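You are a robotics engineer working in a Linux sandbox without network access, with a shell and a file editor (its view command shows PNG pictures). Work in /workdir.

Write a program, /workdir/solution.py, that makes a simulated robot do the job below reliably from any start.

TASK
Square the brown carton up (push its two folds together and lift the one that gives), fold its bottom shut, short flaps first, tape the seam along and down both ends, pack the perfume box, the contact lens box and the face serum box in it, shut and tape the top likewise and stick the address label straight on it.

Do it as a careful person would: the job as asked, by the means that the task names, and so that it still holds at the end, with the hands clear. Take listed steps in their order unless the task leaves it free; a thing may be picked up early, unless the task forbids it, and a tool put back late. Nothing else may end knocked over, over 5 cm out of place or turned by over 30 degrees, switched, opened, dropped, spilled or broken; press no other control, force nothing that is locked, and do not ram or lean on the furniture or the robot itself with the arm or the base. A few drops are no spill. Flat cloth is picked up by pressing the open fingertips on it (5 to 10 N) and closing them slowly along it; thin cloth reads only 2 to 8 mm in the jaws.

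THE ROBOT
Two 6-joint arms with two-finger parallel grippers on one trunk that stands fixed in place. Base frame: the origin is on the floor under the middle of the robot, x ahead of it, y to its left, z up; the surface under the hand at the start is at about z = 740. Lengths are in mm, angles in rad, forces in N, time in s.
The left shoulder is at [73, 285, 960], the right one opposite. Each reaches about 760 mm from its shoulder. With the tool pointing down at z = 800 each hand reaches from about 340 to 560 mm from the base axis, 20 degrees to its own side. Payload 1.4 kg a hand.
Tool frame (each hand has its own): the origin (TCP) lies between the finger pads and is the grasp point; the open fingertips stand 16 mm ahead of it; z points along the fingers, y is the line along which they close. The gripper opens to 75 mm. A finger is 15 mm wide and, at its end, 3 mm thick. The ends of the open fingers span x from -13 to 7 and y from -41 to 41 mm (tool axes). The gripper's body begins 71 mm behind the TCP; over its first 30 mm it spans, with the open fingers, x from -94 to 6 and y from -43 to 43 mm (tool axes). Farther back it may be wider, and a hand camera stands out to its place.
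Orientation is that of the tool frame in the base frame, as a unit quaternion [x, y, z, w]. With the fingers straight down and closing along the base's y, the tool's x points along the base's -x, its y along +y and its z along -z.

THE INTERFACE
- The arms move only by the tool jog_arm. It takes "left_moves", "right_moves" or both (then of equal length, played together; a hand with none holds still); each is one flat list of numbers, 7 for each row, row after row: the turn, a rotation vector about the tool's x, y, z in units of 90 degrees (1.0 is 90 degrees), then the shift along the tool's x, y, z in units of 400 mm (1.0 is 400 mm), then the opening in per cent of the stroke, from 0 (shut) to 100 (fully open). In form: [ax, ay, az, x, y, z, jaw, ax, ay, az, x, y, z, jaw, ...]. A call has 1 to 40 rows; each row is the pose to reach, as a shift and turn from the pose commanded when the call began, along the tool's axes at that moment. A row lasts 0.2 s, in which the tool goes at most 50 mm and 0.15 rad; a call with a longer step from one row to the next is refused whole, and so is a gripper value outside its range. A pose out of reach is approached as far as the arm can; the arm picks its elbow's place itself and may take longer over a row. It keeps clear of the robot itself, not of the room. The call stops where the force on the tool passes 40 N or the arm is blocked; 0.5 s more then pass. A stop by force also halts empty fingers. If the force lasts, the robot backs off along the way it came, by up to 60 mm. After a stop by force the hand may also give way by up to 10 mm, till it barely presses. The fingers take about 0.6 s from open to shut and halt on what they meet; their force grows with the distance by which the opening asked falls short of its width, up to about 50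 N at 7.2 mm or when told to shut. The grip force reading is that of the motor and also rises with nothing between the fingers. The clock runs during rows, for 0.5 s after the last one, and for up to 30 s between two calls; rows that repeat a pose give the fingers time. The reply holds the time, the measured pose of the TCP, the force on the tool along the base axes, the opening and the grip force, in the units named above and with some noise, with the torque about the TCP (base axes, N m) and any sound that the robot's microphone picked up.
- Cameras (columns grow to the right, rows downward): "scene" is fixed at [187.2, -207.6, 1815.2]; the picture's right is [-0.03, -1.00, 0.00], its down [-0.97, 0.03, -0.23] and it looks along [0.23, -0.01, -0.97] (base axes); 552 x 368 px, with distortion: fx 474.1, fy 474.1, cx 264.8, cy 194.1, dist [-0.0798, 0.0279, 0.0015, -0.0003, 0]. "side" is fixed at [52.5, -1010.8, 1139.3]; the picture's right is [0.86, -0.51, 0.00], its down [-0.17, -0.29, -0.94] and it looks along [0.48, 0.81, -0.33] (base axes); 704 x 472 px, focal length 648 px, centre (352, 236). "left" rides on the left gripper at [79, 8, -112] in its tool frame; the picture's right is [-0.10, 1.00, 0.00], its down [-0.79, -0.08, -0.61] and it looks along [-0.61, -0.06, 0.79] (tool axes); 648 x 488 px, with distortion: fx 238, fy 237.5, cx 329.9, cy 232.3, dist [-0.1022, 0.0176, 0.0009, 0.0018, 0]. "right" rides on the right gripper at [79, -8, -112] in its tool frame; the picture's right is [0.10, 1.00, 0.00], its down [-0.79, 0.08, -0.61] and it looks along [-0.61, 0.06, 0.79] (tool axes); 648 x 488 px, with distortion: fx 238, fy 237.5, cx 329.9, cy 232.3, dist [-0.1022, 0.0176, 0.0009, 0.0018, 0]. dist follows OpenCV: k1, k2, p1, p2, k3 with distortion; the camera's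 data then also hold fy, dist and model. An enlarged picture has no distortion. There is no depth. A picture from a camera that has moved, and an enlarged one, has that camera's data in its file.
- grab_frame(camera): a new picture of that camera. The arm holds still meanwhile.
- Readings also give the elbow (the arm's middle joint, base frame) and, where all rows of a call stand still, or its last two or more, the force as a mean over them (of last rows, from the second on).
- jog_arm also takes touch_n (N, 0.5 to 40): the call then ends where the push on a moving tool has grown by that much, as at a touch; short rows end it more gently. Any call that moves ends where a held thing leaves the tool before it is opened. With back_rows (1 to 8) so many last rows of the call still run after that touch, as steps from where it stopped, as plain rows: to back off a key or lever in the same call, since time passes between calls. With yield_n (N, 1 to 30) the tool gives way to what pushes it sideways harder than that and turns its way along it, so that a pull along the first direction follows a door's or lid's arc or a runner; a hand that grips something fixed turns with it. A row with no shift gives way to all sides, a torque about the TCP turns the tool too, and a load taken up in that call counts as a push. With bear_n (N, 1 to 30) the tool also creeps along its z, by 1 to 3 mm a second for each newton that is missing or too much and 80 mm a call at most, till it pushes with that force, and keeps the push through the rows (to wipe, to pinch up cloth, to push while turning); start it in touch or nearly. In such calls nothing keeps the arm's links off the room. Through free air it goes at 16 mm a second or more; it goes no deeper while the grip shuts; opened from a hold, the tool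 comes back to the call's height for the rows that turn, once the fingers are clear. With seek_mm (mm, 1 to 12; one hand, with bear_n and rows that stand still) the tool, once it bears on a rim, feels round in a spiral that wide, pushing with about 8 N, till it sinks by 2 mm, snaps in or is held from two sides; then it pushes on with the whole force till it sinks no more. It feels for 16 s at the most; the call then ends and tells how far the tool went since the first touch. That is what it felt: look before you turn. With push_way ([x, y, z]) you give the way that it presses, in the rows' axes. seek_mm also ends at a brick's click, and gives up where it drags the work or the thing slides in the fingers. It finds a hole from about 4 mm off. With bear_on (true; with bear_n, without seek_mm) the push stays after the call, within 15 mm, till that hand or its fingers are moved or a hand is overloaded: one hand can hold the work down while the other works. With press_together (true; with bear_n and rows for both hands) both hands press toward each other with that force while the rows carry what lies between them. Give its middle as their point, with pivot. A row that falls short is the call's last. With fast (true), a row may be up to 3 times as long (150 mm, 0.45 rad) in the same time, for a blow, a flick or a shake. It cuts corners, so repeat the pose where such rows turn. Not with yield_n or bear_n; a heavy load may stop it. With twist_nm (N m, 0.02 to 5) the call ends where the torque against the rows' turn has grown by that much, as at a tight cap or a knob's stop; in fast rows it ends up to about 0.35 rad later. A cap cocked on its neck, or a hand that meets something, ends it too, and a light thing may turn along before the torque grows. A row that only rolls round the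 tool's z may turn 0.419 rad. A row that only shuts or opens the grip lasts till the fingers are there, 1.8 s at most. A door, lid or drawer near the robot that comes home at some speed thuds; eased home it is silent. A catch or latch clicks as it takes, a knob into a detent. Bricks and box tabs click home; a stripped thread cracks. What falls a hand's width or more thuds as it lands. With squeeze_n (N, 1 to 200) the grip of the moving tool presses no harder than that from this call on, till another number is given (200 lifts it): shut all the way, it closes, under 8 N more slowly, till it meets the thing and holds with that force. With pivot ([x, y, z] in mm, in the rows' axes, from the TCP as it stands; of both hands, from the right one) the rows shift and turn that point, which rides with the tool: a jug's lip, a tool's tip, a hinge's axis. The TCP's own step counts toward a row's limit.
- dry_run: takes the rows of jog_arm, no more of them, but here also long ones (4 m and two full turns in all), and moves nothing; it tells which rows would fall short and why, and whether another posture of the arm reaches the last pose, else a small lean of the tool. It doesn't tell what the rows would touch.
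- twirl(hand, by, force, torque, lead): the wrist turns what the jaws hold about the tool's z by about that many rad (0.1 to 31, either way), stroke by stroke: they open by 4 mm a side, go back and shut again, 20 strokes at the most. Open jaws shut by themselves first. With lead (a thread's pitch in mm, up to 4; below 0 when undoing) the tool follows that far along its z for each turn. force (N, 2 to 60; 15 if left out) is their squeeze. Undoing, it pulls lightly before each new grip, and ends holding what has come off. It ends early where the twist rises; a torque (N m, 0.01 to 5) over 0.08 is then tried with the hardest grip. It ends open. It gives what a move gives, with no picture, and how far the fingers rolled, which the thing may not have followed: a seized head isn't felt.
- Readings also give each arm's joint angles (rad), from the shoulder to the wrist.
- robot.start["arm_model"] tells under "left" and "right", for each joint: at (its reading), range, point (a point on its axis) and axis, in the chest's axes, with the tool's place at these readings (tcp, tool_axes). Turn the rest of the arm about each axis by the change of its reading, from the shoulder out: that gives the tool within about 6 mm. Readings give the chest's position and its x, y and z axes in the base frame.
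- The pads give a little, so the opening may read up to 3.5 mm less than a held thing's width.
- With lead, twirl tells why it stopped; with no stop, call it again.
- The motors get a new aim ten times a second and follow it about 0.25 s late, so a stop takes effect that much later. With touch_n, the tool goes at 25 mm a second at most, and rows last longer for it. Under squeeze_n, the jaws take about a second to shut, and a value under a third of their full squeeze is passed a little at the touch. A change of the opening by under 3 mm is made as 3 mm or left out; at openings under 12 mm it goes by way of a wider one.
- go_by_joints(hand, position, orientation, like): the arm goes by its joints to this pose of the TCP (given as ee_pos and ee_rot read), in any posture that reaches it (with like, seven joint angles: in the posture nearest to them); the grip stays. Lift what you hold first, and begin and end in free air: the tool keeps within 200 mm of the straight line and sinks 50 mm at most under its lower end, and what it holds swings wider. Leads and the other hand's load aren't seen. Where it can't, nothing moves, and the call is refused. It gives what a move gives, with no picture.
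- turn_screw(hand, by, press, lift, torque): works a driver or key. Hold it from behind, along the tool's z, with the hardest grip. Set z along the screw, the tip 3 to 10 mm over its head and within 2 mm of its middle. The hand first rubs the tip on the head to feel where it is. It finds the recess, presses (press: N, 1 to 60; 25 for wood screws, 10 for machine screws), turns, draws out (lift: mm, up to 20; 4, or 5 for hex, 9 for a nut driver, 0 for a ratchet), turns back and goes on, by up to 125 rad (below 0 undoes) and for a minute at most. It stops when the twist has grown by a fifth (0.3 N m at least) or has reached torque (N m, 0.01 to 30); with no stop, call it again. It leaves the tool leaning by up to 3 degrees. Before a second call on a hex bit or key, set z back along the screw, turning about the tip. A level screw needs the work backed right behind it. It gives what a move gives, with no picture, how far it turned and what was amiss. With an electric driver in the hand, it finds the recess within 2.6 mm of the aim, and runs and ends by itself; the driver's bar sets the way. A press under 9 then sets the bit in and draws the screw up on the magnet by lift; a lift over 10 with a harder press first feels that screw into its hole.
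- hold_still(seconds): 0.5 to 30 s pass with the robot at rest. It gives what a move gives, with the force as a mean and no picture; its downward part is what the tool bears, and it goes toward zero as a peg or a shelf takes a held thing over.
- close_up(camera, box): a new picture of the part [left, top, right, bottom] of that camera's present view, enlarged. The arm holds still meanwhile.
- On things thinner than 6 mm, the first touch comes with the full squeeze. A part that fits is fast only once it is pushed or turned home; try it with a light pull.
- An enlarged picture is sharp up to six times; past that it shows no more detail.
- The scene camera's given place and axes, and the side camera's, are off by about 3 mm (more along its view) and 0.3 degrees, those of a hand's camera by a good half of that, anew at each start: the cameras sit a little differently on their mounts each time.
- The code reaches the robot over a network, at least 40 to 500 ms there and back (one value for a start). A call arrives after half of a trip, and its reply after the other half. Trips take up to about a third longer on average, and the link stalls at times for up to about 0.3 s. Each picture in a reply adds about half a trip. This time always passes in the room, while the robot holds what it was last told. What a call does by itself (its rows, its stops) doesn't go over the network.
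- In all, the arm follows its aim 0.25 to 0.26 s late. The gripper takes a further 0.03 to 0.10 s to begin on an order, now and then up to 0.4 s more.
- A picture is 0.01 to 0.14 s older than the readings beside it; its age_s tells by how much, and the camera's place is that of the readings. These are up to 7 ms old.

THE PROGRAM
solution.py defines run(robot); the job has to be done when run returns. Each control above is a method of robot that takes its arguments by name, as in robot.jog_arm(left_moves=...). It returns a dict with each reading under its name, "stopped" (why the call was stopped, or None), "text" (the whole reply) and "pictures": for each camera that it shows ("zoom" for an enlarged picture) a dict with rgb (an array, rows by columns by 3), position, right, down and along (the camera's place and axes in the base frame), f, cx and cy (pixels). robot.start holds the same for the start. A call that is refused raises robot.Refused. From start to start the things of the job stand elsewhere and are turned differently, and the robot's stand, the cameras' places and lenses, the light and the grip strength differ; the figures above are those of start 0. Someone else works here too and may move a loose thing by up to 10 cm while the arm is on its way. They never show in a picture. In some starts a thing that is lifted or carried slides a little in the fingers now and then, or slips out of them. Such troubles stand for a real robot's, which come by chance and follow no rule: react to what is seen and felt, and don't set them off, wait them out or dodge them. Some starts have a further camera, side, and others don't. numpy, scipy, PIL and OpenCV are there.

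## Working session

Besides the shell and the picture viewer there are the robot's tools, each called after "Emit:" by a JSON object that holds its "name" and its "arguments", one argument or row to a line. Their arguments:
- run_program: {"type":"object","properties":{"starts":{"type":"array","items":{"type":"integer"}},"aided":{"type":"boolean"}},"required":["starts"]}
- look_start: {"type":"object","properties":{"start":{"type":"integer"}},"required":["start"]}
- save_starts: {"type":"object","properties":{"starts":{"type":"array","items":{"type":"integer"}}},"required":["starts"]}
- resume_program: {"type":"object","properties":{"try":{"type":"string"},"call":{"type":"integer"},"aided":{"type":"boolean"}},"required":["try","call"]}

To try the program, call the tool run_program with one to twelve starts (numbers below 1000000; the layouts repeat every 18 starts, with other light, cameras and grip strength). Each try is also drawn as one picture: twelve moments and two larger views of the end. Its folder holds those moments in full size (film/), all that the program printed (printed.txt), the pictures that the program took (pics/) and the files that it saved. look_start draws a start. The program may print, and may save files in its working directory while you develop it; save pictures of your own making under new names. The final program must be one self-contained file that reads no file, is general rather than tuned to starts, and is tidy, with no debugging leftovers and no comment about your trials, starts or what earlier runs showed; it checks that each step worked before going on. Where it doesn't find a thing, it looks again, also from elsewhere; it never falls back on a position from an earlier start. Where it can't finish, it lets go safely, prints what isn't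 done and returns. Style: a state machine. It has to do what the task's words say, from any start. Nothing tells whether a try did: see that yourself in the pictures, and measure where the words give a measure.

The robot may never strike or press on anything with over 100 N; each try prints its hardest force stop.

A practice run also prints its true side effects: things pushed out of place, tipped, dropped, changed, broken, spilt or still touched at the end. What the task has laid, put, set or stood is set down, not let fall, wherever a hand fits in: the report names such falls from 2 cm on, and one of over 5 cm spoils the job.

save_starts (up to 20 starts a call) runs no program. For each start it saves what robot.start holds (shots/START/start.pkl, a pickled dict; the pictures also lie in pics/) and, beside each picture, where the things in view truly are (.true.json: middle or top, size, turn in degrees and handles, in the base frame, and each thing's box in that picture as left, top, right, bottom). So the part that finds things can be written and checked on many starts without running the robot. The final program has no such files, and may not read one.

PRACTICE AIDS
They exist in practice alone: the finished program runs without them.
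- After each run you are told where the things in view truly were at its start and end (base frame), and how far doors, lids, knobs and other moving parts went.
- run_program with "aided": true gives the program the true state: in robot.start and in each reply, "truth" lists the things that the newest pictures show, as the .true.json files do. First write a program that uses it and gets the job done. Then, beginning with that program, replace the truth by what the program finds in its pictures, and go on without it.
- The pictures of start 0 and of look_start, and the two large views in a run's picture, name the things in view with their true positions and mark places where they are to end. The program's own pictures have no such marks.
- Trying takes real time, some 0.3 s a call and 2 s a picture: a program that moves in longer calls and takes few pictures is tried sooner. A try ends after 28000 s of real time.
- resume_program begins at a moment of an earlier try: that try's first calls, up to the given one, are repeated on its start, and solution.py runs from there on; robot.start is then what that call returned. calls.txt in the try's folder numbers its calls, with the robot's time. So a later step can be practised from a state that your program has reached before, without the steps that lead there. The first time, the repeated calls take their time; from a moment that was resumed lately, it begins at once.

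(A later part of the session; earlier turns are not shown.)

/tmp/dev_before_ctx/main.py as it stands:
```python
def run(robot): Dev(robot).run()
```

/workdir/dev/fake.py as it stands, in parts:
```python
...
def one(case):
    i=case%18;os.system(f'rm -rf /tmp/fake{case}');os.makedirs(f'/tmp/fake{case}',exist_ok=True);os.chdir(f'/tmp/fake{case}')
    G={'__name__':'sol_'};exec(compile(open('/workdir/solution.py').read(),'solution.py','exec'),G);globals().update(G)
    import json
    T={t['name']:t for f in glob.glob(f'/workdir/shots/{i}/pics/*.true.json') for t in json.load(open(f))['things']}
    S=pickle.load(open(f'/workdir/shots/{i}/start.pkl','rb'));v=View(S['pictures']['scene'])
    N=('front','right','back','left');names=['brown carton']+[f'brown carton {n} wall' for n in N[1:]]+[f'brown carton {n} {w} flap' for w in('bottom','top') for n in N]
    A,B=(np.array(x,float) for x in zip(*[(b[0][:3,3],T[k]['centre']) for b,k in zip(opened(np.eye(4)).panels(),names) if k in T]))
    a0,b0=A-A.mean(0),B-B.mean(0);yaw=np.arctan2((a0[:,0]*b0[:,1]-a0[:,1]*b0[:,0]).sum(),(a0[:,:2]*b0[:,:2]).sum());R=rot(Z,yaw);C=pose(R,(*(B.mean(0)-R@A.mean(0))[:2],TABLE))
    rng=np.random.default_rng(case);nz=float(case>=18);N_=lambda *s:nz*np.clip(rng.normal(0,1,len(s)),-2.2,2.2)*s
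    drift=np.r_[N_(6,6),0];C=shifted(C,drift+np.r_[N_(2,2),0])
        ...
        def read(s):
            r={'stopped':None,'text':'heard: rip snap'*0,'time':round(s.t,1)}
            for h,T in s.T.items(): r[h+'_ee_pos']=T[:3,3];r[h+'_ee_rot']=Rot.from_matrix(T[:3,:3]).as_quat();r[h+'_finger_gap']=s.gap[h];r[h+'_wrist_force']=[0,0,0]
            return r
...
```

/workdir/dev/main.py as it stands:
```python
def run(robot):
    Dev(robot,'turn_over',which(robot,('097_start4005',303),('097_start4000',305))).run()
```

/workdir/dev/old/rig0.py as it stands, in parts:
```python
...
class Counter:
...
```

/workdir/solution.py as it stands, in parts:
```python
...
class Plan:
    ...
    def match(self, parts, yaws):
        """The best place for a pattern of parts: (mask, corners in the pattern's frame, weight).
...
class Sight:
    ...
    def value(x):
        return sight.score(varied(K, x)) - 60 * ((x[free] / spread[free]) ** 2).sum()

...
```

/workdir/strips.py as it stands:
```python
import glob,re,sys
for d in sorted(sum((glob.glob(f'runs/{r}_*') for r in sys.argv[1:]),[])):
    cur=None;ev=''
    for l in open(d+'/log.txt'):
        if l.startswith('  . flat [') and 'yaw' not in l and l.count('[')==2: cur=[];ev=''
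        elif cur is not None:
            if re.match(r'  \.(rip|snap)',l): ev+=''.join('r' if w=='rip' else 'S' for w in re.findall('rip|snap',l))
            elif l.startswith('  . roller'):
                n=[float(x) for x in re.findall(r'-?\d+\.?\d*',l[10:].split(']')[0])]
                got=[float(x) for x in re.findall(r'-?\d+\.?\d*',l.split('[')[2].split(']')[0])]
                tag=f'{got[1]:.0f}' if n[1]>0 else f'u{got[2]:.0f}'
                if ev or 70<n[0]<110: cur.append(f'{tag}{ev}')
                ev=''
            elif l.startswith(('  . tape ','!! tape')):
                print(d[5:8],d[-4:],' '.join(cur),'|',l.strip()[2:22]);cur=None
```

Emit:
{"name": "resume_program", "arguments": {
  "try": "097_start4000",
  "call": 305
}}

```text
start 4000: the program ran to its end; ended at 755 s after 131 calls; force stops 0; side effects: none; picture: runs/099_start4000/film.png
truly, at the start (base frame, mm): brown carton middle [400.0, -65.0, 742.0], turned -90.0 degrees; perfume box middle [291.0, 92.0, 758.0], turned -92.0 degrees; brown carton inside top [355.0, -65.0, 818.0], turned -90.0 degrees; contact lens box middle [376.0, 371.0, 753.0], turned 158.0 degrees; face serum box middle [350.0, 230.0, 757.0], turned 111.0 degrees; address label middle [498.0, 150.0, 815.0], turned -90.0 degrees; brown carton left bottom flap middle [315.0, -35.0, 748.0], turned to 0.0 degrees (shut 90.0, open 0.0); brown carton front bottom flap middle [311.0, -65.0, 742.0], turned to 0.0 degrees (shut 90.0, open 0.0); brown carton left wall middle [400.0, -35.0, 748.0], turned to 2.0 degrees (shut 90.0, open 0.0); brown carton back bottom flap middle [311.0, -215.0, 751.0], turned to 0.0 degrees (shut 90.0, open 0.0); brown carton right bottom flap middle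 [315.0, -245.0, 744.0], turned to -0.0 degrees (shut 90.0, open 0.0); brown carton back wall middle [400.0, -215.0, 751.0], turned to 178.0 degrees (shut 90.0, open 0.0); brown carton left top flap middle [485.0, -35.0, 748.0], turned to 0.0 degrees (shut 90.0, open 0.0); label feeder middle [531.0, 150.0, 777.0], turned -90.0 degrees; brown carton front top flap middle [489.0, -65.0, 742.0], turned to 0.0 degrees (shut 90.0, open 0.0); brown carton right wall middle [400.0, -245.0, 744.0], turned to 2.0 degrees (shut 90.0, open 0.0)
truly, at the end (base frame, mm): brown carton middle [304.0, -282.0, 866.0], turned -47.0 degrees; perfume box middle [229.0, 257.0, 758.0], turned -179.0 degrees; brown carton inside top [360.0, -230.0, 911.0], turned -47.0 degrees; contact lens box middle [376.0, 371.0, 753.0], turned 158.0 degrees; face serum box middle [350.0, 230.0, 757.0], turned 111.0 degrees; address label middle [498.0, 150.0, 815.0], turned -90.0 degrees; brown carton right bottom flap middle [408.0, -281.0, 913.0], turned to 90.0 degrees (shut 90.0, open 0.0); brown carton left wall middle [289.0, -152.0, 866.0], turned to 88.6 degrees (shut 90.0, open 0.0); brown carton left bottom flap middle [314.0, -181.0, 913.0], turned to 90.0 degrees (shut 90.0, open 0.0); brown carton right wall middle [434.0, -309.0, 866.0], turned to 88.6 degrees (shut 90.0, open 0.0); brown carton front bottom flap middle [332.0, -256.0, 917.0], turned to 90.3 degrees (shut 90.0, open 0.0); brown carton back bottom flap middle [391.0, -206.0, 917.0], turned to 90.3 degrees (shut 90.0, open 0.0); brown carton left top flap middle [289.0, -152.0, 782.0], turned to 0.0 degrees (shut 90.0, open 0.0); brown carton right top flap middle [434.0, -309.0, 782.0], turned to 0.0 degrees (shut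 90.0, open 0.0); brown carton back wall middle [419.0, -180.0, 866.0], turned to 91.4 degrees (shut 90.0, open 0.0); brown carton front top flap middle [304.0, -281.0, 778.0], turned to 0.8 degrees (shut 90.0, open 0.0)
truly, parts that move: brown carton left bottom flap turns from 90 (shut) to 0 (open) degrees: 0 at the start, 0 to 141.5 on the way, 90 at the end; brown carton front bottom flap turns from 90 (shut) to 0 (open) degrees: 0 at the start, -24 to 90.3 on the way, 90.3 at the end; brown carton left wall turns from 90 (shut) to 0 (open) degrees: 2 at the start, 2 to 135 on the way, 88.6 at the end; brown carton back bottom flap turns from 90 (shut) to 0 (open) degrees: 0 at the start, -16.5 to 90.3 on the way, 90.3 at the end; brown carton right bottom flap turns from 90 (shut) to 0 (open) degrees: -0 at the start, -0 to 143.8 on the way, 90 at the end; brown carton back wall turns from 90 (shut) to 0 (open) degrees: 178 at the start, 45 to 178 on the way, 91.4 at the end; brown carton left top flap turns from 90 (shut) to 0 (open) degrees: 0 at the start, 0 to 0 on the way, 0 at the end; brown carton front top flap turns from 90 (shut) to 0 (open) degrees: 0 at the start, -0.9 to 6.1 on the way, 0.8 at the end
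```

```bash
cd /workdir && python3 strips.py 098 099; for d in runs/098* runs/099*; do grep -E "roller \[1[0-9][0-9] +-|TEXT|^!!|\. tape" $d/log.txt | cut -c1-170; done; cat dev/kin.py | sed -n 30,131p; cat dev/cam.py
```

```text
098 4005 u-51r u-39r u-8r -117r -76r -58r -37r -20r 0r 25rrr 52r 72r 91r 105 132r u-12r u-28r u-46r u-47S | tape 1.0 1.0 1.0
099 4000 u-52r u-39r u-22r u-6r -76r -57r -37r -20r 0r 24r 47r 73rr 91r 105 u-9r u-29r u-47r u-46S | tape 1.0 1.0 1.0
  . roller [127  -7  52   0   0] [ -0.8 130.8 -10.1] 4 -1
  . roller [121 -11  52  -6  -1] [ -2.7 119.2 -11.6] 4 0
  . roller [119 -28  52  -6  -2] [ -1.8 119.4 -28.3] 4 1
  . roller [119 -46  52  -6  -2] [ -0.5 120.1 -46. ] 4 1
  . roller [120 -46  48  -4  -2] [ -0.8 119.9 -47.4] 4 1
  . roller [120 -46  40  -4  -2] [  0. 120. -47.] 4 1
  . roller [148 -46  26] [  3.7 148.3 -43.5] 4 0
  . tape 1.0 1.0 1.0
  . roller [127  -7  52   0   0] [  1.6 132.1  -9.1] -2 -1
  . roller [121 -11  52  -6  -1] [ -5.7 113.2  -9.3] -2 1
  . roller [113 -11  52  -6  -1] [ -2.5 112.8 -12.4] -2 1
  . roller [113 -28  54  -6  -2] [ -2.4 110.  -28.9] -2 1
  . roller [110 -46  54  -6  -2] [ -0.1 110.3 -47.3] -2 2
  . roller [110 -46  48  -4  -2] [  1.1 110.4 -46.8] -2 1
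  . roller [110 -46  40  -4  -2] [  0.8 110.6 -46.4] -2 1
  . roller [138 -46  26] [  1.5 136.7 -43.3] -2 0
  . tape 1.0 1.0 1.0

def rot(axis, angle):
    return cv2.Rodrigues(unit(axis) * angle)[0]


def rotvec(R):
    return Rot.from_matrix(R).as_rotvec()


def pose(R, p):
    T = np.eye(4)
    T[:3, :3], T[:3, 3] = R, p
    return T


def inv(T):
    return pose(T[:3, :3].T, -T[:3, :3].T @ T[:3, 3])


def apply(T, p):
    return np.asarray(p, float) @ T[:3, :3].T + T[:3, 3]


def shifted(T, d):
    return pose(T[:3, :3], T[:3, 3] + d)


def turned(T, axis, angle, about):
    R = rot(axis, angle)
    return pose(R @ T[:3, :3], about + R @ (T[:3, 3] - about))


def frame(z, x):
    """Axes with the given z, and x as near to the given one as can be."""
    z = unit(z)
    x = unit(x - z * np.dot(x, z))
    return np.column_stack([x, np.cross(z, x), z])


def blend(A, B, s):
    R = A[:3, :3] @ cv2.Rodrigues(rotvec(A[:3, :3].T @ B[:3, :3]) * s)[0]
    return pose(R, A[:3, 3] + s * (B[:3, 3] - A[:3, 3]))


def apart(A, B):
    """Distance and angle between two poses."""
    c = (np.trace(A[:3, :3].T @ B[:3, :3]) - 1) / 2
    return np.linalg.norm(A[:3, 3] - B[:3, 3]), np.arccos(np.clip(c, -1, 1))


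# ---------------------------------------------------------------- arm model

SIDE = {LEFT: 1.0, RIGHT: -1.0}
MOUNT = {LEFT: vec(60, 300, 960), RIGHT: vec(60, -300, 960)}
SHOULDER, UPPER, FORE, WRIST, HAND, OFFSET, BEND = 20.0, 264.0, 252.2, 74.0, 166.3, 44.0, 0.2402
Q_LOW = vec(-2.583, -1.536, 0.035, -1.536, 0.035, -2.059)
Q_HIGH = vec(3.019, 2.059, 2.96, 1.536, 3.107, 2.059)


def chain(hand, q):
    """Tool pose, joint points and joint axes at the six joint angles q."""
    s = SIDE[hand]
    radial = vec(np.cos(q[0]), -s * np.sin(q[0]), 0)
    normal = vec(-radial[1], radial[0], 0)

    def way(a):
        return radial * np.sin(a) + Z * np.cos(a)

    p1 = MOUNT[hand] + SHOULDER * radial
    p2 = p1 + UPPER * way(q[1])
    p3 = p2 + FORE * way(q[1] + q[2] - BEND)
    pitch = q[1] + q[2] + q[3]
    p4 = p3 + WRIST * way(pitch)
    back = way(pitch + np.pi / 2)
    z = way(pitch) * np.sin(q[4]) - s * normal * np.cos(q[4])
    side = vec(z[1] * back[2] - z[2] * back[1], z[2] * back[0] - z[0] * back[2], z[0] * back[1] - z[1] * back[0])
    x = back * np.cos(q[5]) - s * side * np.sin(q[5])
    y = side * np.cos(q[5]) + s * back * np.sin(q[5])
    T = pose(np.column_stack([x, y, z]), p4 + HAND * z + OFFSET * x)
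    return T, np.array([MOUNT[hand], p1, p2, p3, p4, p4]), np.array([-s * Z, normal, normal, normal, -s * back, -s * z])


def solve(hand, T):
    """Joint angles for a tool pose (elbow up), and how far they are from their ends (rad; below 0: out of reach)."""
    s = SIDE[hand]
    x, z = T[:3, 0], T[:3, 2]
    w = T[:3, 3] - HAND * z - OFFSET * x - MOUNT[hand]
    yaw = np.arctan2(w[1], w[0])
    radial = vec(np.cos(yaw), np.sin(yaw), 0)
    normal = vec(-radial[1], radial[0], 0)
    pitch = np.arctan2(z @ radial, z[2]) % (2 * np.pi)
    r = w @ radial - SHOULDER - WRIST * np.sin(pitch)
    h = w[2] - WRIST * np.cos(pitch)
    c = (r * r + h * h - UPPER ** 2 - FORE ** 2) / (2 * UPPER * FORE)
    elbow = np.arccos(np.clip(c, -1, 1))
    q1 = np.arctan2(r, h) - np.arctan2(FORE * np.sin(elbow), UPPER + FORE * np.cos(elbow))
    q2 = elbow + BEND
    back = radial * np.cos(pitch) - Z * np.sin(pitch)
    q5 = np.arctan2(s * (T[:3, 1] @ back), x @ back)
    q = vec(-s * yaw, q1, q2, wrap(pitch - q1 - q2), np.arccos(np.clip(-s * (z @ normal), -1, 1)), q5)
    stretch = elbow - 0.3 if c < 1 else -0.3 - (c - 1)
    return q, min(np.min(q - Q_LOW), np.min(Q_HIGH - q), stretch)

# ---------------------------------------------------------------- pictures

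# Colours as (log red/green, log green/blue) against the table's white, and how far they may stray.
BROWN, PINK, BLUE, GREEN = (0.21, 0.31, 0.15), (0.31, -0.12, 0.17), (-0.55, -0.37, 0.3), (-0.26, 0.15, 0.15)
BROWN_BOARD = (0.26, 0.38)
RED, AMBER, TAPE = (0.95, 0.05, 0.4), (0.45, 0.9, 0.35), (0.4, 0.75, 0.28)


class View:
    """A picture with its camera."""

    def __init__(self, data, T=None, white=None):
        self.rgb = np.ascontiguousarray(data["rgb"])
        self.f = vec(data["f"], data.get("fy", data["f"]))
        self.c = vec(data["cx"], data["cy"]) - 0.5
        self.dist = np.zeros(5) if data.get("dist") is None else np.array(data["dist"], float)
        self.T = pose(frame(data["along"], np.array(data["right"])), data["position"]) if T is None else T
        self.size = self.rgb.shape[1::-1]
        self.white = self.table_white() if white is None else white
        self.level = cv2.GaussianBlur(self.rgb.astype(np.float32), (0, 0), 0.8) / self.white.astype(np.float32)
        logs = np.log(self.level + 0.02)
        self.chroma = logs[..., :2] - logs[..., 1:]
        self.grey = self.level.mean(2)
        self.hidden = self.mount = None

    def table_white(self):
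        """The colour of the table top: the commonest bright, nearly grey one."""
        px = self.project(grid(vec(200, -750, TABLE), 8 * X, 8 * Y, 70, 150).reshape(-1, 3))
        px = px[self.inside(px)].round().astype(int)
        rgb = cv2.blur(self.rgb, (3, 3)).astype(float) + 1
        c = rgb[px[:, 1], px[:, 0]] if len(px) > 500 else rgb[::4, ::4].reshape(-1, 3)
        c = c[c[:, 1] > 0.7 * np.percentile(c[:, 1], 90)]
        chroma = np.log(c[:, :2] / c[:, 1:])
        grey = (np.abs(chroma - (0.02, 0.1)) < (0.13, 0.19)).all(1)
        return np.median(c[grey] if grey.sum() > 30 else c, 0)

    def mask(self, colour, darkest=0.12):
        return (np.linalg.norm(self.chroma - np.float32(colour[:2]), axis=2) < colour[2]) & (self.grey > darkest)

    def project(self, points, T=None):
        T = self.T if T is None else T
        p = (np.asarray(points, float) - T[:3, 3]) @ T[:3, :3]
        depth = np.maximum(p[..., 2], 1.0)
        x, y = np.clip(p[..., 0] / depth, -4, 4), np.clip(p[..., 1] / depth, -4, 4)
        k1, k2, p1, p2, k3 = self.dist
        r2 = x * x + y * y
        k = 1 + r2 * (k1 + r2 * (k2 + r2 * k3))
        u = x * k + 2 * p1 * x * y + p2 * (r2 + 2 * x * x)
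        v = y * k + p1 * (r2 + 2 * y * y) + 2 * p2 * x * y
        return np.stack([u, v], -1) * self.f + self.c

    def rays(self, pixels):
        K = np.array([[self.f[0], 0, self.c[0]], [0, self.f[1], self.c[1]], [0, 0, 1]])
        px = np.asarray(pixels, float).reshape(-1, 1, 2)
        xy = cv2.undistortPointsIter(px, K, self.dist, None, None, (cv2.TERM_CRITERIA_COUNT, 30, 0))[:, 0]
        return np.column_stack([xy, np.ones(len(xy))]) @ self.T[:3, :3].T

    def on_level(self, pixels, z):
        d = self.rays(pixels)
        return self.T[:3, 3] + d * ((z - self.T[2, 3]) / d[:, 2])[:, None]

    def inside(self, px, margin=0):
        return np.all((px >= margin) & (px <= np.array(self.size) - 1 - margin), -1)

    def at(self, image, px):
        px = px.astype(np.float32)
        return cv2.remap(image, px[..., 0], px[..., 1], cv2.INTER_LINEAR)

    def sample(self, image, points):
        return self.at(image, self.project(points))

    def tint(self, colour):
        """How much of a colour each pixel has; grey and black give none."""
        way = vec(colour[0], colour[1]) / (colour[0] ** 2 + colour[1] ** 2)
        return ((self.chroma @ way) * self.grey).astype(np.float32)


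def grid(origin, du, dv, nu, nv):
    """Points of a plane as rows and columns."""
    return origin + np.arange(nu)[None, :, None] * du + np.arange(nv)[:, None, None] * dv


class Plan:
    """The table seen from above at some height, made from one picture."""

    def __init__(self, view, z, step=2.0, low=(120, -850), high=(800, 520)):
        self.view, self.step, self.origin = view, step, vec(low[0], low[1], z)
        points = grid(self.origin, step * X, step * Y, int((high[0] - low[0]) / step), int((high[1] - low[1]) / step))
        self.px = view.project(points)
        self.seen = view.inside(self.px, 1)

    def of(self, image):
        return self.view.at(image.astype(np.float32), self.px)

    def patches(self, mask, least, close=5):
        """The points of each patch of at least so many square mm, the largest first."""
        m = (self.of(mask) > 0.5).astype(np.uint8)
        m = cv2.morphologyEx(m, cv2.MORPH_OPEN, np.ones((2, 2), np.uint8), anchor=(0, 0))
        m = cv2.morphologyEx(m, cv2.MORPH_CLOSE, np.ones((close, close), np.uint8))
        _, labels, stats, _ = cv2.connectedComponentsWithStats(m)
        order = [i for i in np.argsort(-stats[:, 4]) if i and stats[i, 4] * self.step ** 2 >= least]
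        return [np.argwhere(labels == i)[:, ::-1] * self.step + self.origin[:2] for i in order]

    def match(self, parts, yaws):
        """The best place for a pattern of parts: (mask, corners in the pattern's frame, weight).

        Returns the pattern's pose on the table and the weighted shares of the parts that their masks cover.
        """
        images = [self.of(mask) for mask, _, _ in parts]
        reach = int(max(np.abs(corners).max() for _, corners, _ in parts) * 1.42 / self.step) + 1
        top, found = -np.inf, None
        for yaw in yaws:
            R, total = rot(Z, yaw + 1e-9), 0
            for image, (_, corners, weight) in zip(images, parts):
                kernel = np.zeros((2 * reach + 1,) * 2, np.float32)
                cv2.fillPoly(kernel, [((corners @ R[:2, :2].T / self.step + reach) * 16).astype(np.int32)], 1, shift=4)
                total = total + cv2.filter2D(image, -1, kernel * (weight / kernel.sum()), borderType=cv2.BORDER_CONSTANT)
            row, column = np.unravel_index(total.argmax(), total.shape)
            if total[row, column] > top:
                top, found = total[row, column], pose(R, (*self.origin[:2] + self.step * vec(column, row), TABLE))
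        return found, top


def oblong(x0, x1, y0, y1):
    return np.array([(x0, y0), (x1, y0), (x1, y1), (x0, y1)], float)


def disc(x, y, radius):
    turn = np.linspace(0, 2 * np.pi, 32, endpoint=False)
    return np.column_stack([x + radius * np.cos(turn), y + radius * np.sin(turn)])


def rectangle(points):
    """Middle, direction of the long side, length and width of the least rectangle round some points."""
    middle, (a, b), angle = cv2.minAreaRect(points.astype(np.float32))
    return vec(*middle), angle * DEG + (np.pi / 2 if b > a else 0), max(a, b), min(a, b)


def edge_points(corners, step=5.0):
    """Points along a line of corners, with the line's direction at each."""
    points, along = [], []
    for a, b in zip(corners[:-1], corners[1:]):
        a, b = np.array(a, float), np.array(b, float)
        n = max(1, int(np.linalg.norm(b - a) / step))
        points.append(a + ((np.arange(n) + 0.5) / n)[:, None] * (b - a))
        along.append(np.tile(unit(b - a), (n, 1)))
    return np.vstack(points), np.vstack(along)


def find_edges(view, T, image, points, along, outward, reach, least):
    """Where the image falls off most, across each edge point and within reach (pixels) of it."""
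    px = view.project(points, T)
    tangent = view.project(points + along, T) - px
    tangent /= np.linalg.norm(tangent, axis=1)[:, None] + 1e-9
    normal = tangent[:, ::-1] * (1, -1)
    normal *= np.sign(((view.project(points + outward, T) - px) * normal).sum(1))[:, None]
    steps = np.arange(-reach - 1.5, reach + 1.51, 0.25)
    across = px[:, None] + steps[None, :, None] * normal[:, None]
    line = view.at(image, across)
    fall = line[:, :-12] - line[:, 12:]
    fall[~(view.inside(across[:, :-12], 1) & view.inside(across[:, 12:], 1))] = 0
    best = (fall * (1 - 0.3 * np.abs(steps[6:-6]) / reach)).argmax(1)
    found = px + normal * steps[best + 6][:, None]
    return found, normal, fall[np.arange(len(best)), best] > least


def own_hand(view, gap):
    """The pixels of a hand's picture that its own fingers and body cover."""
    mask = np.zeros(view.size[::-1], np.uint8)
    for sign in (1, -1):
        finger = np.array([(7, -1, 18), (7, 5, 18), (-11, -1, 18), (-11, 5, 18), (7, -1, -62), (7, 30, -62),
                           (-60, -1, -40), (-60, 20, -62)], float)
        finger[:, 1] = sign * (finger[:, 1] + gap / 2)
        cv2.fillConvexPoly(mask, cv2.convexHull(view.project(finger, view.mount).astype(np.int32)), 1)
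    palm = np.array([(x, y, z) for x in (8, -95) for y in (-66, 66) for z in (-56, -86)] + [(-15, 30, -200), (-15, -30, -200)])
    cv2.fillConvexPoly(mask, cv2.convexHull(view.project(palm, view.mount).astype(np.int32)), 1)
    return cv2.dilate(mask, np.ones((7, 7), np.uint8)) > 0


def nudged(T, x):
    return T @ pose(cv2.Rodrigues(np.asarray(x[:3], float))[0], x[3:6])


def fit_edges(view, edges, image, place, size, reaches, least=0.2):
    """Fits a thing's edges to a picture. place(x) gives the camera's pose in the thing's frame.

    Returns x, the share of the edge points that were found where they belong, and the fit's normal matrix.
    """
    points, along, outward = edges
    x = np.zeros(len(size))
    for reach in reaches:
        found, normal, ok = find_edges(view, place(x), image, points, along, outward, reach, least)
        if view.hidden is not None:
            ok &= view.at(view.hidden.astype(np.uint8), found[None])[0] == 0
        if ok.sum() < 12:
            return x, 0.0, None

        def misses(y):
            return ((view.project(points[ok], place(y)) - found[ok]) * normal[ok]).sum(1)

        fit = least_squares(misses, x, loss="cauchy", f_scale=max(0.5, reach / 6), x_scale=size, max_nfev=15)
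        x = fit.x
    return x, (np.abs(fit.fun) < 1.2).sum() / len(points), fit.jac.T @ fit.jac


def slid(C, x):
    """C moved over the table by x, y and turned about its own origin."""
    return pose(rot(Z, x[2]) @ C[:3, :3], C[:3, 3] + vec(x[0], x[1], 0))


def box_edges(middle, half, eye, step=4.0):
    """Points on the outline of a box as seen from the eye, with the directions along the outline and outward."""
    parts = []
    for axis, a, b in product(range(3), (-1, 1), (-1, 1)):
        along, u, v = np.roll(np.eye(3), -axis, 0) * vec(1, a, b)[:, None]
        shown = [(eye - middle) @ face > half @ np.abs(face) for face in (u, v)]
        if shown[0] != shown[1]:
            points, ways = edge_points([middle + half * (u + v + end * along) for end in (-1, 1)], step)
            parts.append((points, ways, np.tile(v if shown[0] else u, (len(points), 1))))
    return joined_edges(*parts)


def ring_edges(middle, radius):
    outward = np.column_stack([disc(0, 0, 1), np.zeros(32)])
    outward = np.vstack([outward, outward @ rot(Z, np.pi / 32)])
    return middle + radius * outward, np.cross(outward, Z), outward


def joined_edges(*parts):
    return tuple(np.vstack(arrays) for arrays in zip(*parts))
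```

```bash
cd /workdir && printf 'def run(robot):\n    Dev(robot).run()\n' > dev/main.py && cat > final.py <<'E'
"""builds the final program: python3 final.py [out]"""
import ast,re,sys
M='kin cam body flat carton sight things arms moves eyes square turn fold gun tape pack label job'.split()
src=open('dev/head.txt').read()+'\n'.join(open(f'dev/{m}.py').read() for m in M)
def dev(n): return isinstance(n,ast.Expr) and isinstance(n.value,ast.Call) and getattr(n.value.func,'id','') in('note','keep')
drop=set()
for n in ast.walk(ast.parse(src)):
    if dev(n) or isinstance(n,ast.If) and all(map(dev,n.body)) and not n.orelse: drop|=set(range(n.lineno,n.end_lineno+1))
lines=src.split('\n')
for i in drop: assert re.match(r'\s*(note\(|keep\(|if .*: note\()',lines[i-1]),lines[i-1]
src='\n'.join(l for i,l in enumerate(lines,1) if i not in drop)
src=re.sub(r'\n{4,}','\n\n\n',src)
out=sys.argv[1] if len(sys.argv)>1 else 'solution.py'
open(out,'w').write(src)
t=ast.parse(src)
loads={n.id for n in ast.walk(t) if isinstance(n,ast.Name) and isinstance(n.ctx,ast.Load)}|{n.attr for n in ast.walk(t) if isinstance(n,ast.Attribute) and isinstance(n.ctx,ast.Load)}
import builtins
stores={n.id for n in ast.walk(t) if isinstance(n,ast.Name) and isinstance(n.ctx,ast.Store)}|{n.name for n in ast.walk(t) if isinstance(n,(ast.FunctionDef,ast.ClassDef))}|{n.arg for n in ast.walk(t) if isinstance(n,ast.arg)}|{(a.asname or a.name) for n in ast.walk(t) if isinstance(n,(ast.Import,ast.ImportFrom)) for a in n.names}|{n.name for n in ast.walk(t) if isinstance(n,ast.ExceptHandler)}
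print('undefined',{n.id for n in ast.walk(t) if isinstance(n,ast.Name)}-stores-set(dir(builtins)))
print('unused',{s for s in stores|{n.attr for n in ast.walk(t) if isinstance(n,ast.Attribute) and isinstance(n.ctx,ast.Store)} if s and s not in loads}-{'_','__init__'})
for f in ast.walk(t):
    if isinstance(f,ast.FunctionDef):
        L={n.id for n in ast.walk(f) if isinstance(n,ast.Name) and isinstance(n.ctx,ast.Load)}
        S={n.id for n in ast.walk(f) if isinstance(n,ast.Name) and isinstance(n.ctx,ast.Store)}|{a.arg for a in f.args.args}
        if S-L-{'_','self'}: print(' local',f.name,S-L-{'_','self'})
from collections import Counter
print('twice',[k for k,v in Counter([n.name for n in t.body if isinstance(n,(ast.FunctionDef,ast.ClassDef))]+[x.id for n in t.body if isinstance(n,ast.Assign) for x in ast.walk(n) if isinstance(x,ast.Name) and isinstance(x.ctx,ast.Store) and x.id.isupper()]).items() if v>1])
print(len(src.split('\n')),'lines; longest',max(map(len,src.split('\n'))))
E
cat > dev/head.txt <<'E'
"""Squares a flat carton up, tapes its bottom, packs three boxes in it, tapes its top and sticks the address label on.

The state machine is Job, at the end of the file. Before it come the geometry, the finding of things in pictures,
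the moving of the arms, and one section for each kind of handwork. Lengths are in mm, forces in N.
"""
E
python3 final.py /tmp/final.py
```

```text
undefined set()
unused {'rectangle', 'felt', 'patches'}
 local tail_taped {'arms'}
 local better_for_gun {'room'}
twice []
3195 lines; longest 140
```

```bash
cd /workdir && cat dev/things.py dev/pack.py dev/label.py
```

```text
# ---------------------------------------------------------------- the table, the goods and the label in pictures

GOODS = {"face serum box": (GREEN, vec(92, 34, 34)), "contact lens box": (BLUE, vec(96, 44, 26)),
         "perfume box": (PINK, vec(88, 46, 36))}
# The label's frame: origin in its middle, x along it away from the end that overhangs its feeder, z up.
LABEL_HALF, LABEL_LEVEL, FEEDER = vec(50, 30), 815.0, (vec(33, 0, -37.5), vec(60, 59, 37.5))


def shows(view, mask, points):
    """The share of the points in view that lie in a mask, and the share that are in view."""
    px = view.project(points)
    px = px[view.inside(px, 1)].round().astype(int)
    if view.hidden is not None:
        px = px[~view.hidden[px[:, 1], px[:, 0]]]
    return mask[px[:, 1], px[:, 0]].sum() / max(len(px), 1), len(px) / len(points)


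def face(T, x0, x1, y0, y1, z):
    """Points on a rectangle of a thing."""
    return apply(T, [(x, y, z) for x in np.linspace(x0, x1, 12) for y in np.linspace(y0, y1, 7)])


def bare_table(view):
    return (np.linalg.norm(view.chroma, axis=2) < 0.09) & (view.grey > 0.74)


def table_edges(view):
    """The x of the table's front edge and the y of its left one, or of where it goes out of sight."""
    plan = Plan(view, TABLE, 4.0, (120, -700), (700, 560))
    bare = (plan.of(bare_table(view)) > 0.5) & plan.seen
    bare = cv2.morphologyEx(bare.astype(np.uint8), cv2.MORPH_OPEN, np.ones((4, 4), np.uint8))
    _, labels, stats, _ = cv2.connectedComponentsWithStats(bare)
    bare = stats[labels, 4] * (labels > 0) > 500
    fronts, lefts = bare.argmax(1)[bare.any(1)], len(bare) - bare[::-1].argmax(0)[bare.any(0)]
    return plan.origin[:2] + plan.step * vec(np.percentile(fronts, 25), np.percentile(lefts, 70))


def guess_good(view, name, floor=TABLE, low=(150, -480), high=(720, 520)):
    """A box's pose and half sizes, roughly."""
    colour, size = GOODS[name]
    mask, (a, b) = view.mask(colour), size[:2] / 2
    parts = [(mask, oblong(-a, a, -b, b), 1.6), (mask, oblong(-a - 20, a + 20, -b - 20, b + 20), -1.2)]
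    B, value = Plan(view, floor + size[2] * 0.7, 2.5, low, high).match(parts, np.arange(0, 180, 6) * DEG)
    whole = shows(view, mask, face(B, -a, a, -b, b, size[2]))[1] > 0.95
    return (pose(B[:3, :3], (*B[:2, 3], floor + size[2] / 2)), size / 2) if value > 0.3 and whole else None


def fit_good(view, name, box):
    """The box as it lies, on its broad side or on its narrow one, and the share of its outline that was found."""
    colour, size = GOODS[name]
    floor, fits = box[0][2, 3] - box[1][2], []
    for half, bonus in ((size / 2, 0.1), (size[[0, 2, 1]] / 2, 0)):
        B = pose(box[0][:3, :3], (*box[0][:2, 3], floor + half[2]))
        edges = box_edges(np.zeros(3), half, apply(inv(B), view.T[:3, 3]), 3.0)
        x, share, _ = fit_edges(view, edges, view.tint(colour), lambda x: inv(slid(B, x)) @ view.T, (1, 1, 0.02), (24, 12, 6, 4), 0.08)
        fits.append((share + bonus, (slid(B, x), half), share))
    return max(fits, key=lambda fit: fit[0])[1:]


def coloured(view, colour, T, half):
    """The share of a box, as far as it is in view, that the picture shows in a hue; small print on it doesn't count."""
    mask = cv2.morphologyEx((view.tint(colour) > 0.35 * view.grey).astype(np.uint8), cv2.MORPH_CLOSE, np.ones((15, 15)))
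    a, b, c = half - 3
    return shows(view, mask, np.vstack([face(T, -a, a, -b, b, z) for z in (-c, 0, c)]))[0]


def guess_label(view):
    """The label on its dark feeder, roughly."""
    dark, white = view.grey < 0.42, (view.grey > 0.6) & (np.linalg.norm(view.chroma, axis=2) < 0.15)
    parts = [(dark, oblong(-22, 88, 36, 54), 0.3), (dark, oblong(-22, 88, -54, -36), 0.3), (dark, oblong(56, 88, -54, 54), 0.3),
             (white, oblong(-46, 46, -26, 26), 0.5)]
    L, value = Plan(view, LABEL_LEVEL, 3.0, (300, -350), (780, 420)).match(parts, np.arange(-72, 73, 4) * DEG)
    return shifted(L, (LABEL_LEVEL - TABLE) * Z) if value > 1.1 else None


def fit_label(view, L, image, outline):
    """The label's pose from some of its outline, and the share of that which was found."""
    points, along = edge_points([(*corner, 0) for corner in outline], 2.5)
    x, share, _ = fit_edges(view, (points, along, np.cross(along, Z)), image, lambda x: inv(slid(L, x)) @ view.T,
                            (1, 1, 0.02), (16, 8, 4), 0.15)
    return slid(L, x), share


def fit_fed_label(view, L):
    """As fit_label, from the edges that stand out against the feeder."""
    a, b = LABEL_HALF
    solid = cv2.morphologyEx(view.grey, cv2.MORPH_CLOSE, np.ones((7, 7), np.uint8))
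    return fit_label(view, L, solid, ((-15, -b), (a, -b), (a, b), (-15, b)))


def feeder_box(L):
    return L @ pose(np.eye(3), FEEDER[0]), FEEDER[1]

# ---------------------------------------------------------------- the goods

FLOOR, OFF_MIDDLE, PACKING_PITCH = TABLE + 2 * BOARD, 30.0, 20.0
OVER_CARTON = TABLE + 225
# Grips on a box, as (pitch, distance from its middle, end toward the camera, roll).
PACKING_GRIP = [(PACKING_PITCH, OFF_MIDDLE, end, 0) for end in (1, -1)]
LEVEL_GRIP, ROLLED_GRIP = (choices((10, 20, -5, -20, 35, -35), (0, OFF_MIDDLE, -OFF_MIDDLE), (1, -1), rolls) for rolls in ((0,), (9, -9)))
# For each box in turn: where it goes in across the carton, and where the fingers then begin to sweep it aside.
LANES, MIDDLE_LANE = ((12, -16), (-12, 20), (1, None)), 5.0


def over(axis, point, pitch, roll=0.0):
    """The tool over a point, its camera toward a level axis and its top leaning away from that by pitch."""
    return pose(rot(axis, roll * DEG + 1e-9) @ rot(np.cross(Z, axis), -pitch * DEG + 1e-9) @ frame(-Z, axis), point)


def grip_height(half):
    return max(2 * half[2] - 8, 22)


def good_posture(arms, places, half, boxes, hand=LEFT, grips=PACKING_GRIP):
    """A grip on a box that lies at each of these places in turn; at(place, height)."""

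    def at(option, B, up=0):
        pitch, off, end, roll = option
        point = B[:3, 3] + (grip_height(half) - half[2] + up) * Z
        return over(end * B[:3, 0], point + off * end * B[:3, 0], pitch, roll)

    return choose(arms, hand, at, grips, lambda at: [(at(B, up), boxes, []) for B in places for up in (0, 70)], 2 * half[1] + 22, 8)


def pick(arms, eyes, hand, name, box, at, boxes):
    """Closes in on a box, keeping it in view, and lifts it. Returns it as it lay."""
    B, half = box
    arms.grip(hand, min(2 * half[1] + 24, STROKE), squeeze_n=200)
    arms.travel(hand, at(B, 70), boxes + [box], keep=15, guarded=False)
    for heights in ((34,), (17, 8, 0), ()):
        view = eyes.look(hand)
        seen, share = fit_good(view, name, (B, half))
        note("good", name, seen[0][:2, 3] - B[:2, 3], seen[1], share, coloured(view, GOODS[name][0], *seen), coloured(view, GOODS[name][0], B, half))
        seen = seen if share > 0.35 else (B, half)
        there = apart(seen[0], B)[0] < 20 and coloured(view, GOODS[name][0], *seen) > (0.7 if heights else 0.25)
        B, half = seen if heights else (B, half)
        if not there or not arms.lower(hand, [at(B, up) for up in heights]):
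            raise Trouble(f"the {name} isn't where it was")
    arms.settle({hand: at(B)}, tries=1)
    arms.grip(hand, 0, squeeze_n=8)
    note("gripped", arms.gap(hand))
    if abs(arms.gap(hand) - 2 * half[1] + 1) > 6:
        raise Trouble(f"the fingers missed the {name}")
    arms.load[hand] = carried(inv(B) @ at(B), np.array([(x, 0, 0, 23) for x in np.linspace(-1, 1, 4) * (half[0] - 18)]))
    arms.move(hand, at(B, 70), speed=70)
    return B, half


def box_balls(B, half):
    return carried(inv(B), np.array([(x * (half[0] - half[1] / 2), 0, 0, half[1]) for x in np.linspace(-1, 1, 5)]))


def push_posture(arms, hand, B, half, far, boxes):
    """Fingertips behind a box that is to be pushed so far along its length; at(distance gone, height)."""
    way = B[:3, 0] * np.sign(far)

    def at(option, gone, up=0):
        return placed(over(way, B[:3, 3], *option)[:3, :3], B[:3, 3] + (gone - half[0]) * way + (12 + up - half[2]) * Z, (5, 0, 16))

    return choose(arms, hand, at, choices((10, 25, 0, 40), (0, 12, -12, 25, -25)),
                  lambda at: [(at(*stop), boxes, []) for stop in ((-20, 70), (-20, 0), (abs(far), 0), (abs(far), 70))], 14, 8)


def push_box(arms, hand, box, far, boxes):
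    at = need(push_posture(arms, hand, *box, far, boxes), "push a box")
    arms.grip(hand, 14, squeeze_n=200)
    arms.travel(hand, at(-20, 70), boxes + [box], keep=15, guarded=False)
    if arms.lower(hand, [at(-20, up) for up in (35, 20, 8, 0)]):
        arms.move(hand, at(abs(far)), at(abs(far) - 10), speed=40)
    arms.back_off(hand, Z)


def release(arms, hand, opening):
    arms.grip(hand, opening, squeeze_n=200)
    arms.load[hand] = None


def set_aside(arms, hand, at, B, half, boxes):
    """Sets the held box down on the table at B."""
    arms.travel(hand, at(B, 70), boxes, keep=15, guarded=False)
    arms.settle({hand: at(B, 70)}, tries=1)
    arms.lower(hand, [shifted(arms.aim(hand), -down * Z) for down in (40, 60, 70)], 50)
    release(arms, hand, 2 * half[1] + 20)
    arms.back_off(hand, Z)


def in_carton(K, across, z):
    """The left hand in the open carton, so far beyond its middle."""
    point = vec(*K.middle[:2], z) + across * K.far - (OFF_MIDDLE + 3) * K.left
    return over(-K.left, point, PACKING_PITCH, 10 + 0.38 * across)


def packing_spare(arms, K, boxes):
    sides = K.without(*[(BOTTOM, i) for i in range(4)])
    steps = [(in_carton(K, across, z), boxes, sides) for across in (12, -12) for z in (OVER_CARTON, 860, FLOOR + 24)]
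    return score(arms, LEFT, steps, 46, None, 20, -np.inf) - 2


class Packer:
    """The left hand in the open carton; its stops are (across, z), as in in_carton."""

    def __init__(self, arms, K, across, boxes):
        self.arms, self.K, self.across = arms, K, across
        above = in_carton(K, across, OVER_CARTON)
        arms.travel(LEFT, above, boxes + K.panels(), keep=10)
        arms.settle({LEFT: above}, tries=1)
        self.trim = arms.aim(LEFT) @ inv(above)

    def poses(self, stops):
        return [self.trim @ in_carton(self.K, *stop) for stop in stops]

    def go(self, *stops, **options):
        self.arms.move(LEFT, *self.poses(stops), **options)

    def enter(self, height, asides):
        """Goes down to that height, trying some lanes beside its own. Tells whether it got there."""
        lower, lane = partial(self.arms.lower, LEFT), self.across
        if not lower(self.poses((lane, z) for z in np.linspace(OVER_CARTON, height + 60, 8)[1:])):
            self.leave()
            raise Trouble("the hand has met a flap")
        for aside in asides:
            self.go((self.across, height + 60), (lane + aside, height + 60), speed=70)
            self.across = lane + aside
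            if lower(self.poses((self.across, height + up) for up in (45, 35, 25, 16, 8))):
                self.go((self.across, height), speed=70)
                return True
        return False

    def sweep(self):
        """Opens the fingers toward the middle lane, which pushes the boxes to the long walls."""
        self.go((MIDDLE_LANE, FLOOR + 26), speed=30, jaws={LEFT: 40})
        self.arms.grip(LEFT, 56)
        self.arms.grip(LEFT, 48)

    def leave(self):
        self.go((MIDDLE_LANE, OVER_CARTON), speed=100)


def put_in(arms, K, half, lane, boxes, on_top):
    """Sets the held box down in the carton, on top of others only if that is allowed, and sweeps it aside unless it is the last."""
    across, beside = lane
    packer, height = Packer(arms, K, across, boxes), FLOOR + grip_height(half)
    free = packer.enter(height, (0, -7, 7))
    note("in", packer.across - across, free, arms.miss(LEFT, in_carton(K, packer.across, height)), arms.gap(LEFT))
    if free or on_top:
        release(arms, LEFT, 2 * half[1] + 9)
    if free and beside is not None:
        packer.go((packer.across, FLOOR + 58), speed=60)
        arms.grip(LEFT, 0)
        packer.go((beside, FLOOR + 58), (beside, FLOOR + 26), speed=50)
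        packer.sweep()
    packer.leave()
    if not (free or on_top):
        raise Trouble("the boxes in the carton leave no room")


def make_room(arms, K, boxes):
    arms.grip(LEFT, 0, squeeze_n=200)
    packer = Packer(arms, K, MIDDLE_LANE, boxes)
    if packer.enter(FLOOR + 26, (0, -14, 14, -26)):
        packer.sweep()
    packer.leave()


def packed(view, K):
    """The goods that a picture shows in the carton, where it is dark and the walls' light makes them browner."""
    inside = face(pose(frame(Z, K.left), K.middle), -95, 95, -70, 70, -15)
    masks = {name: view.mask(colour, 0.05) | view.mask(0.7 * vec(*colour) + 0.3 * vec(*BROWN_BOARD, 0), 0.05)
             for name, (colour, _) in GOODS.items()}
    note("packed", [shows(view, masks[name], inside)[0] for name in GOODS])
    return [name for name in GOODS if shows(view, masks[name], inside)[0] > 0.03]

# ---------------------------------------------------------------- the address label

BITE, DABS = 14.0, (40, 10, -18, -42)
# The pinch's way down, as (back, height), on which the drooping end touches first and then stays.
LAYING = ((-27, 90), (-27, 62), (-17, 48), (-9, 34), (-4, 20), (-2, 10), (-2, 5))
HANGING_LABEL = np.array([(x, 0, z, 22) for x in (-15, 15) for z in (35, 60, 85)], float)


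def pinching_label(L, pitch, flip, back=0, up=0):
    """The fingers over and under the label's end, pointing down by pitch."""
    R = frame(L[:3, 0] * np.cos(pitch * DEG) - Z * np.sin(pitch * DEG), flip * L[:3, 1])
    return placed(R, apply(L, (BITE - LABEL_HALF[0] - back, 0, up)))


def label_place(K, hand):
    """Where the label belongs: along the seam, on the near flap, its pinched end toward the hand."""
    return pose(frame(Z, -SIDE[hand] * K.left), K.middle - 36 * K.far + HALF[1] * Z)


def smoothing_posture(arms, L, hand, K, boxes, others, span):
    """Fingertips on the label; at(x, height)."""
    own = SIDE[hand] * K.left

    def at(option, x, up=0):
        lean, pitch, flip = option
        R = rot(K.left, -pitch * DEG) @ leaning(own, lean, flip * own)
        return placed(R, apply(L, (x, 0, up)), (5 if flip > 0 else -8, 0, 16))

    return choose(arms, hand, at, choices((35, 25, 45, 15), (0,), (1, -1)),
                  lambda at: [(at(x, up), boxes, []) for x in span for up in (30, 0)], 40, 12, others)


def label_posture(arms, L, K, hand, boxes):
    """The pinch that peels the label off its feeder and lays it on the carton; at(label, back, height)."""
    P = label_place(K, hand)

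    def at(option, label, back=0, up=0):
        return pinching_label(label, *option, back, up)

    def steps(at):
        return ([(at(L, *stop), boxes + K.panels(), [feeder_box(L)]) for stop in ((45, 0), (0, 0), (0, 120))]
                + [(at(P, *stop), boxes + [feeder_box(L)], K.panels()) for stop in (LAYING[0], LAYING[-1], (40, 10))])

    return choose(arms, hand, at, choices((30, 38, 22), (1, -1)), steps, 26, 6)


def labelling_spare(arms, L, K, hand, boxes):
    pinch, P = label_posture(arms, L, K, hand, boxes), label_place(K, hand)
    if pinch.spare < -10:
        return pinch.spare
    others = arms.balls(hand, pinch.at(P, *LAYING[-1]), 0)
    return min(pinch.spare - 1, smoothing_posture(arms, P, OTHER[hand], K, boxes + [feeder_box(L)], others, DABS[:2]).spare - 4,
               smoothing_posture(arms, P, OTHER[hand], K, boxes + [feeder_box(L)], None, DABS[2:]).spare - 4)


def peel(arms, eyes, hand, at, L, boxes, deeper):
    """Pinches the label's free end and lifts it off its feeder."""
    arms.grip(hand, 26, squeeze_n=200)
    arms.travel(hand, at(L, 45), boxes, keep=12)
    for back in (28, 12):
        arms.move(hand, at(L, back), speed=40)
        seen = guess_label(eyes.look("scene"))
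        if seen is not None and apart(seen, L)[0] > 20:
            raise Trouble("the label isn't where it was")
    arms.settle({hand: at(L, 12)})
    # The fingers bend the label's end up as they shut, so the hand goes with it.
    with suppress(Stopped):
        for step, opening in (((11 + deeper, 0, 0), 12), ((4, 0, 6), 0)):
            arms.shift(hand, L[:3, :3] @ step, speed=40)
            arms.grip(hand, opening)
            note("pinch", arms.miss(hand, at(L)), arms.force(hand), arms.gap(hand))
    arms.grip(hand, 0)
    arms.move(hand, at(L, 0, 45), speed=30)
    arms.move(hand, at(L, 0, 120), speed=60)
    view = eyes.look(hand)
    keep(view, "held"); note("feeder bare", shows(view, view.grey < 0.42, face(L, -10, 44, -22, 22, 0)))
    if shows(view, view.grey < 0.42, face(L, -10, 44, -22, 22, 0))[0] < 0.5 and arms.gap(hand) < 0.15:
        raise Trouble("the label has stayed on its feeder")
    arms.load[hand] = HANGING_LABEL


def lay_label(arms, hand, at, K, boxes):
    """Lays the pinched label down; the other hand presses it on, before and after the pinch lets go."""
    P, other, around = label_place(K, hand), OTHER[hand], boxes + K.panels()
    way = [at(P, *stop) for stop in LAYING]
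    arms.travel(hand, way[0], around, keep=20)
    arms.settle({hand: way[0]})
    arms.load[hand], trim = None, arms.aim(hand) @ inv(way[0])
    arms.move(hand, *[trim @ T for T in way[1:]], speed=30)

    def dab(on, x, stay=False):
        arms.move(other, on(x, 12), on(x, 1), speed=40)
        touch_down(arms, {other: on(x)}, 7)
        if not stay:
            arms.move(other, on(x, 1), on(x, 12), speed=40)

    on = need(smoothing_posture(arms, P, other, K, boxes, arms.balls(hand), DABS[:2]), "press the label on")
    arms.grip(other, 36)
    arms.travel(other, on(DABS[0], 30), around, keep=12, guarded=False)
    dab(on, DABS[0])
    dab(on, DABS[1], stay=True)
    arms.shift(hand, 4 * Z, jaws={hand: 16})
    arms.rest()
    arms.shift(hand, -40 * P[:3, 0], speed=30)
    arms.shift(hand, 50 * Z)
    arms.travel(hand, PARK[hand], around, guarded=False)
    arms.move(other, on(DABS[1], 1), on(DABS[1], 30), speed=40)
    on = need(smoothing_posture(arms, P, other, K, boxes, None, DABS[2:]), "press the label on")
    arms.travel(other, on(DABS[2], 30), around, keep=12, guarded=False)
    for x in DABS[2:]:
        dab(on, x)
    arms.move(other, on(DABS[-1], 40))


def label_slant(view, K, hand):
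    """By how many degrees the label on the carton is askew, or None if the picture shows none there."""
    (a, b), P = LABEL_HALF, label_place(K, hand)
    solid = cv2.morphologyEx(view.grey - view.tint(BROWN), cv2.MORPH_CLOSE, np.ones((7, 7), np.uint8))
    L, share = fit_label(view, P, solid, ((-a, -b), (a, -b), (a, b), (-a, b), (-a, -b)))
    note("label on", difference(P, L)[3:], share); keep(view, "label")
    return apart(P, L)[1] / DEG if share > 0.4 else None
```

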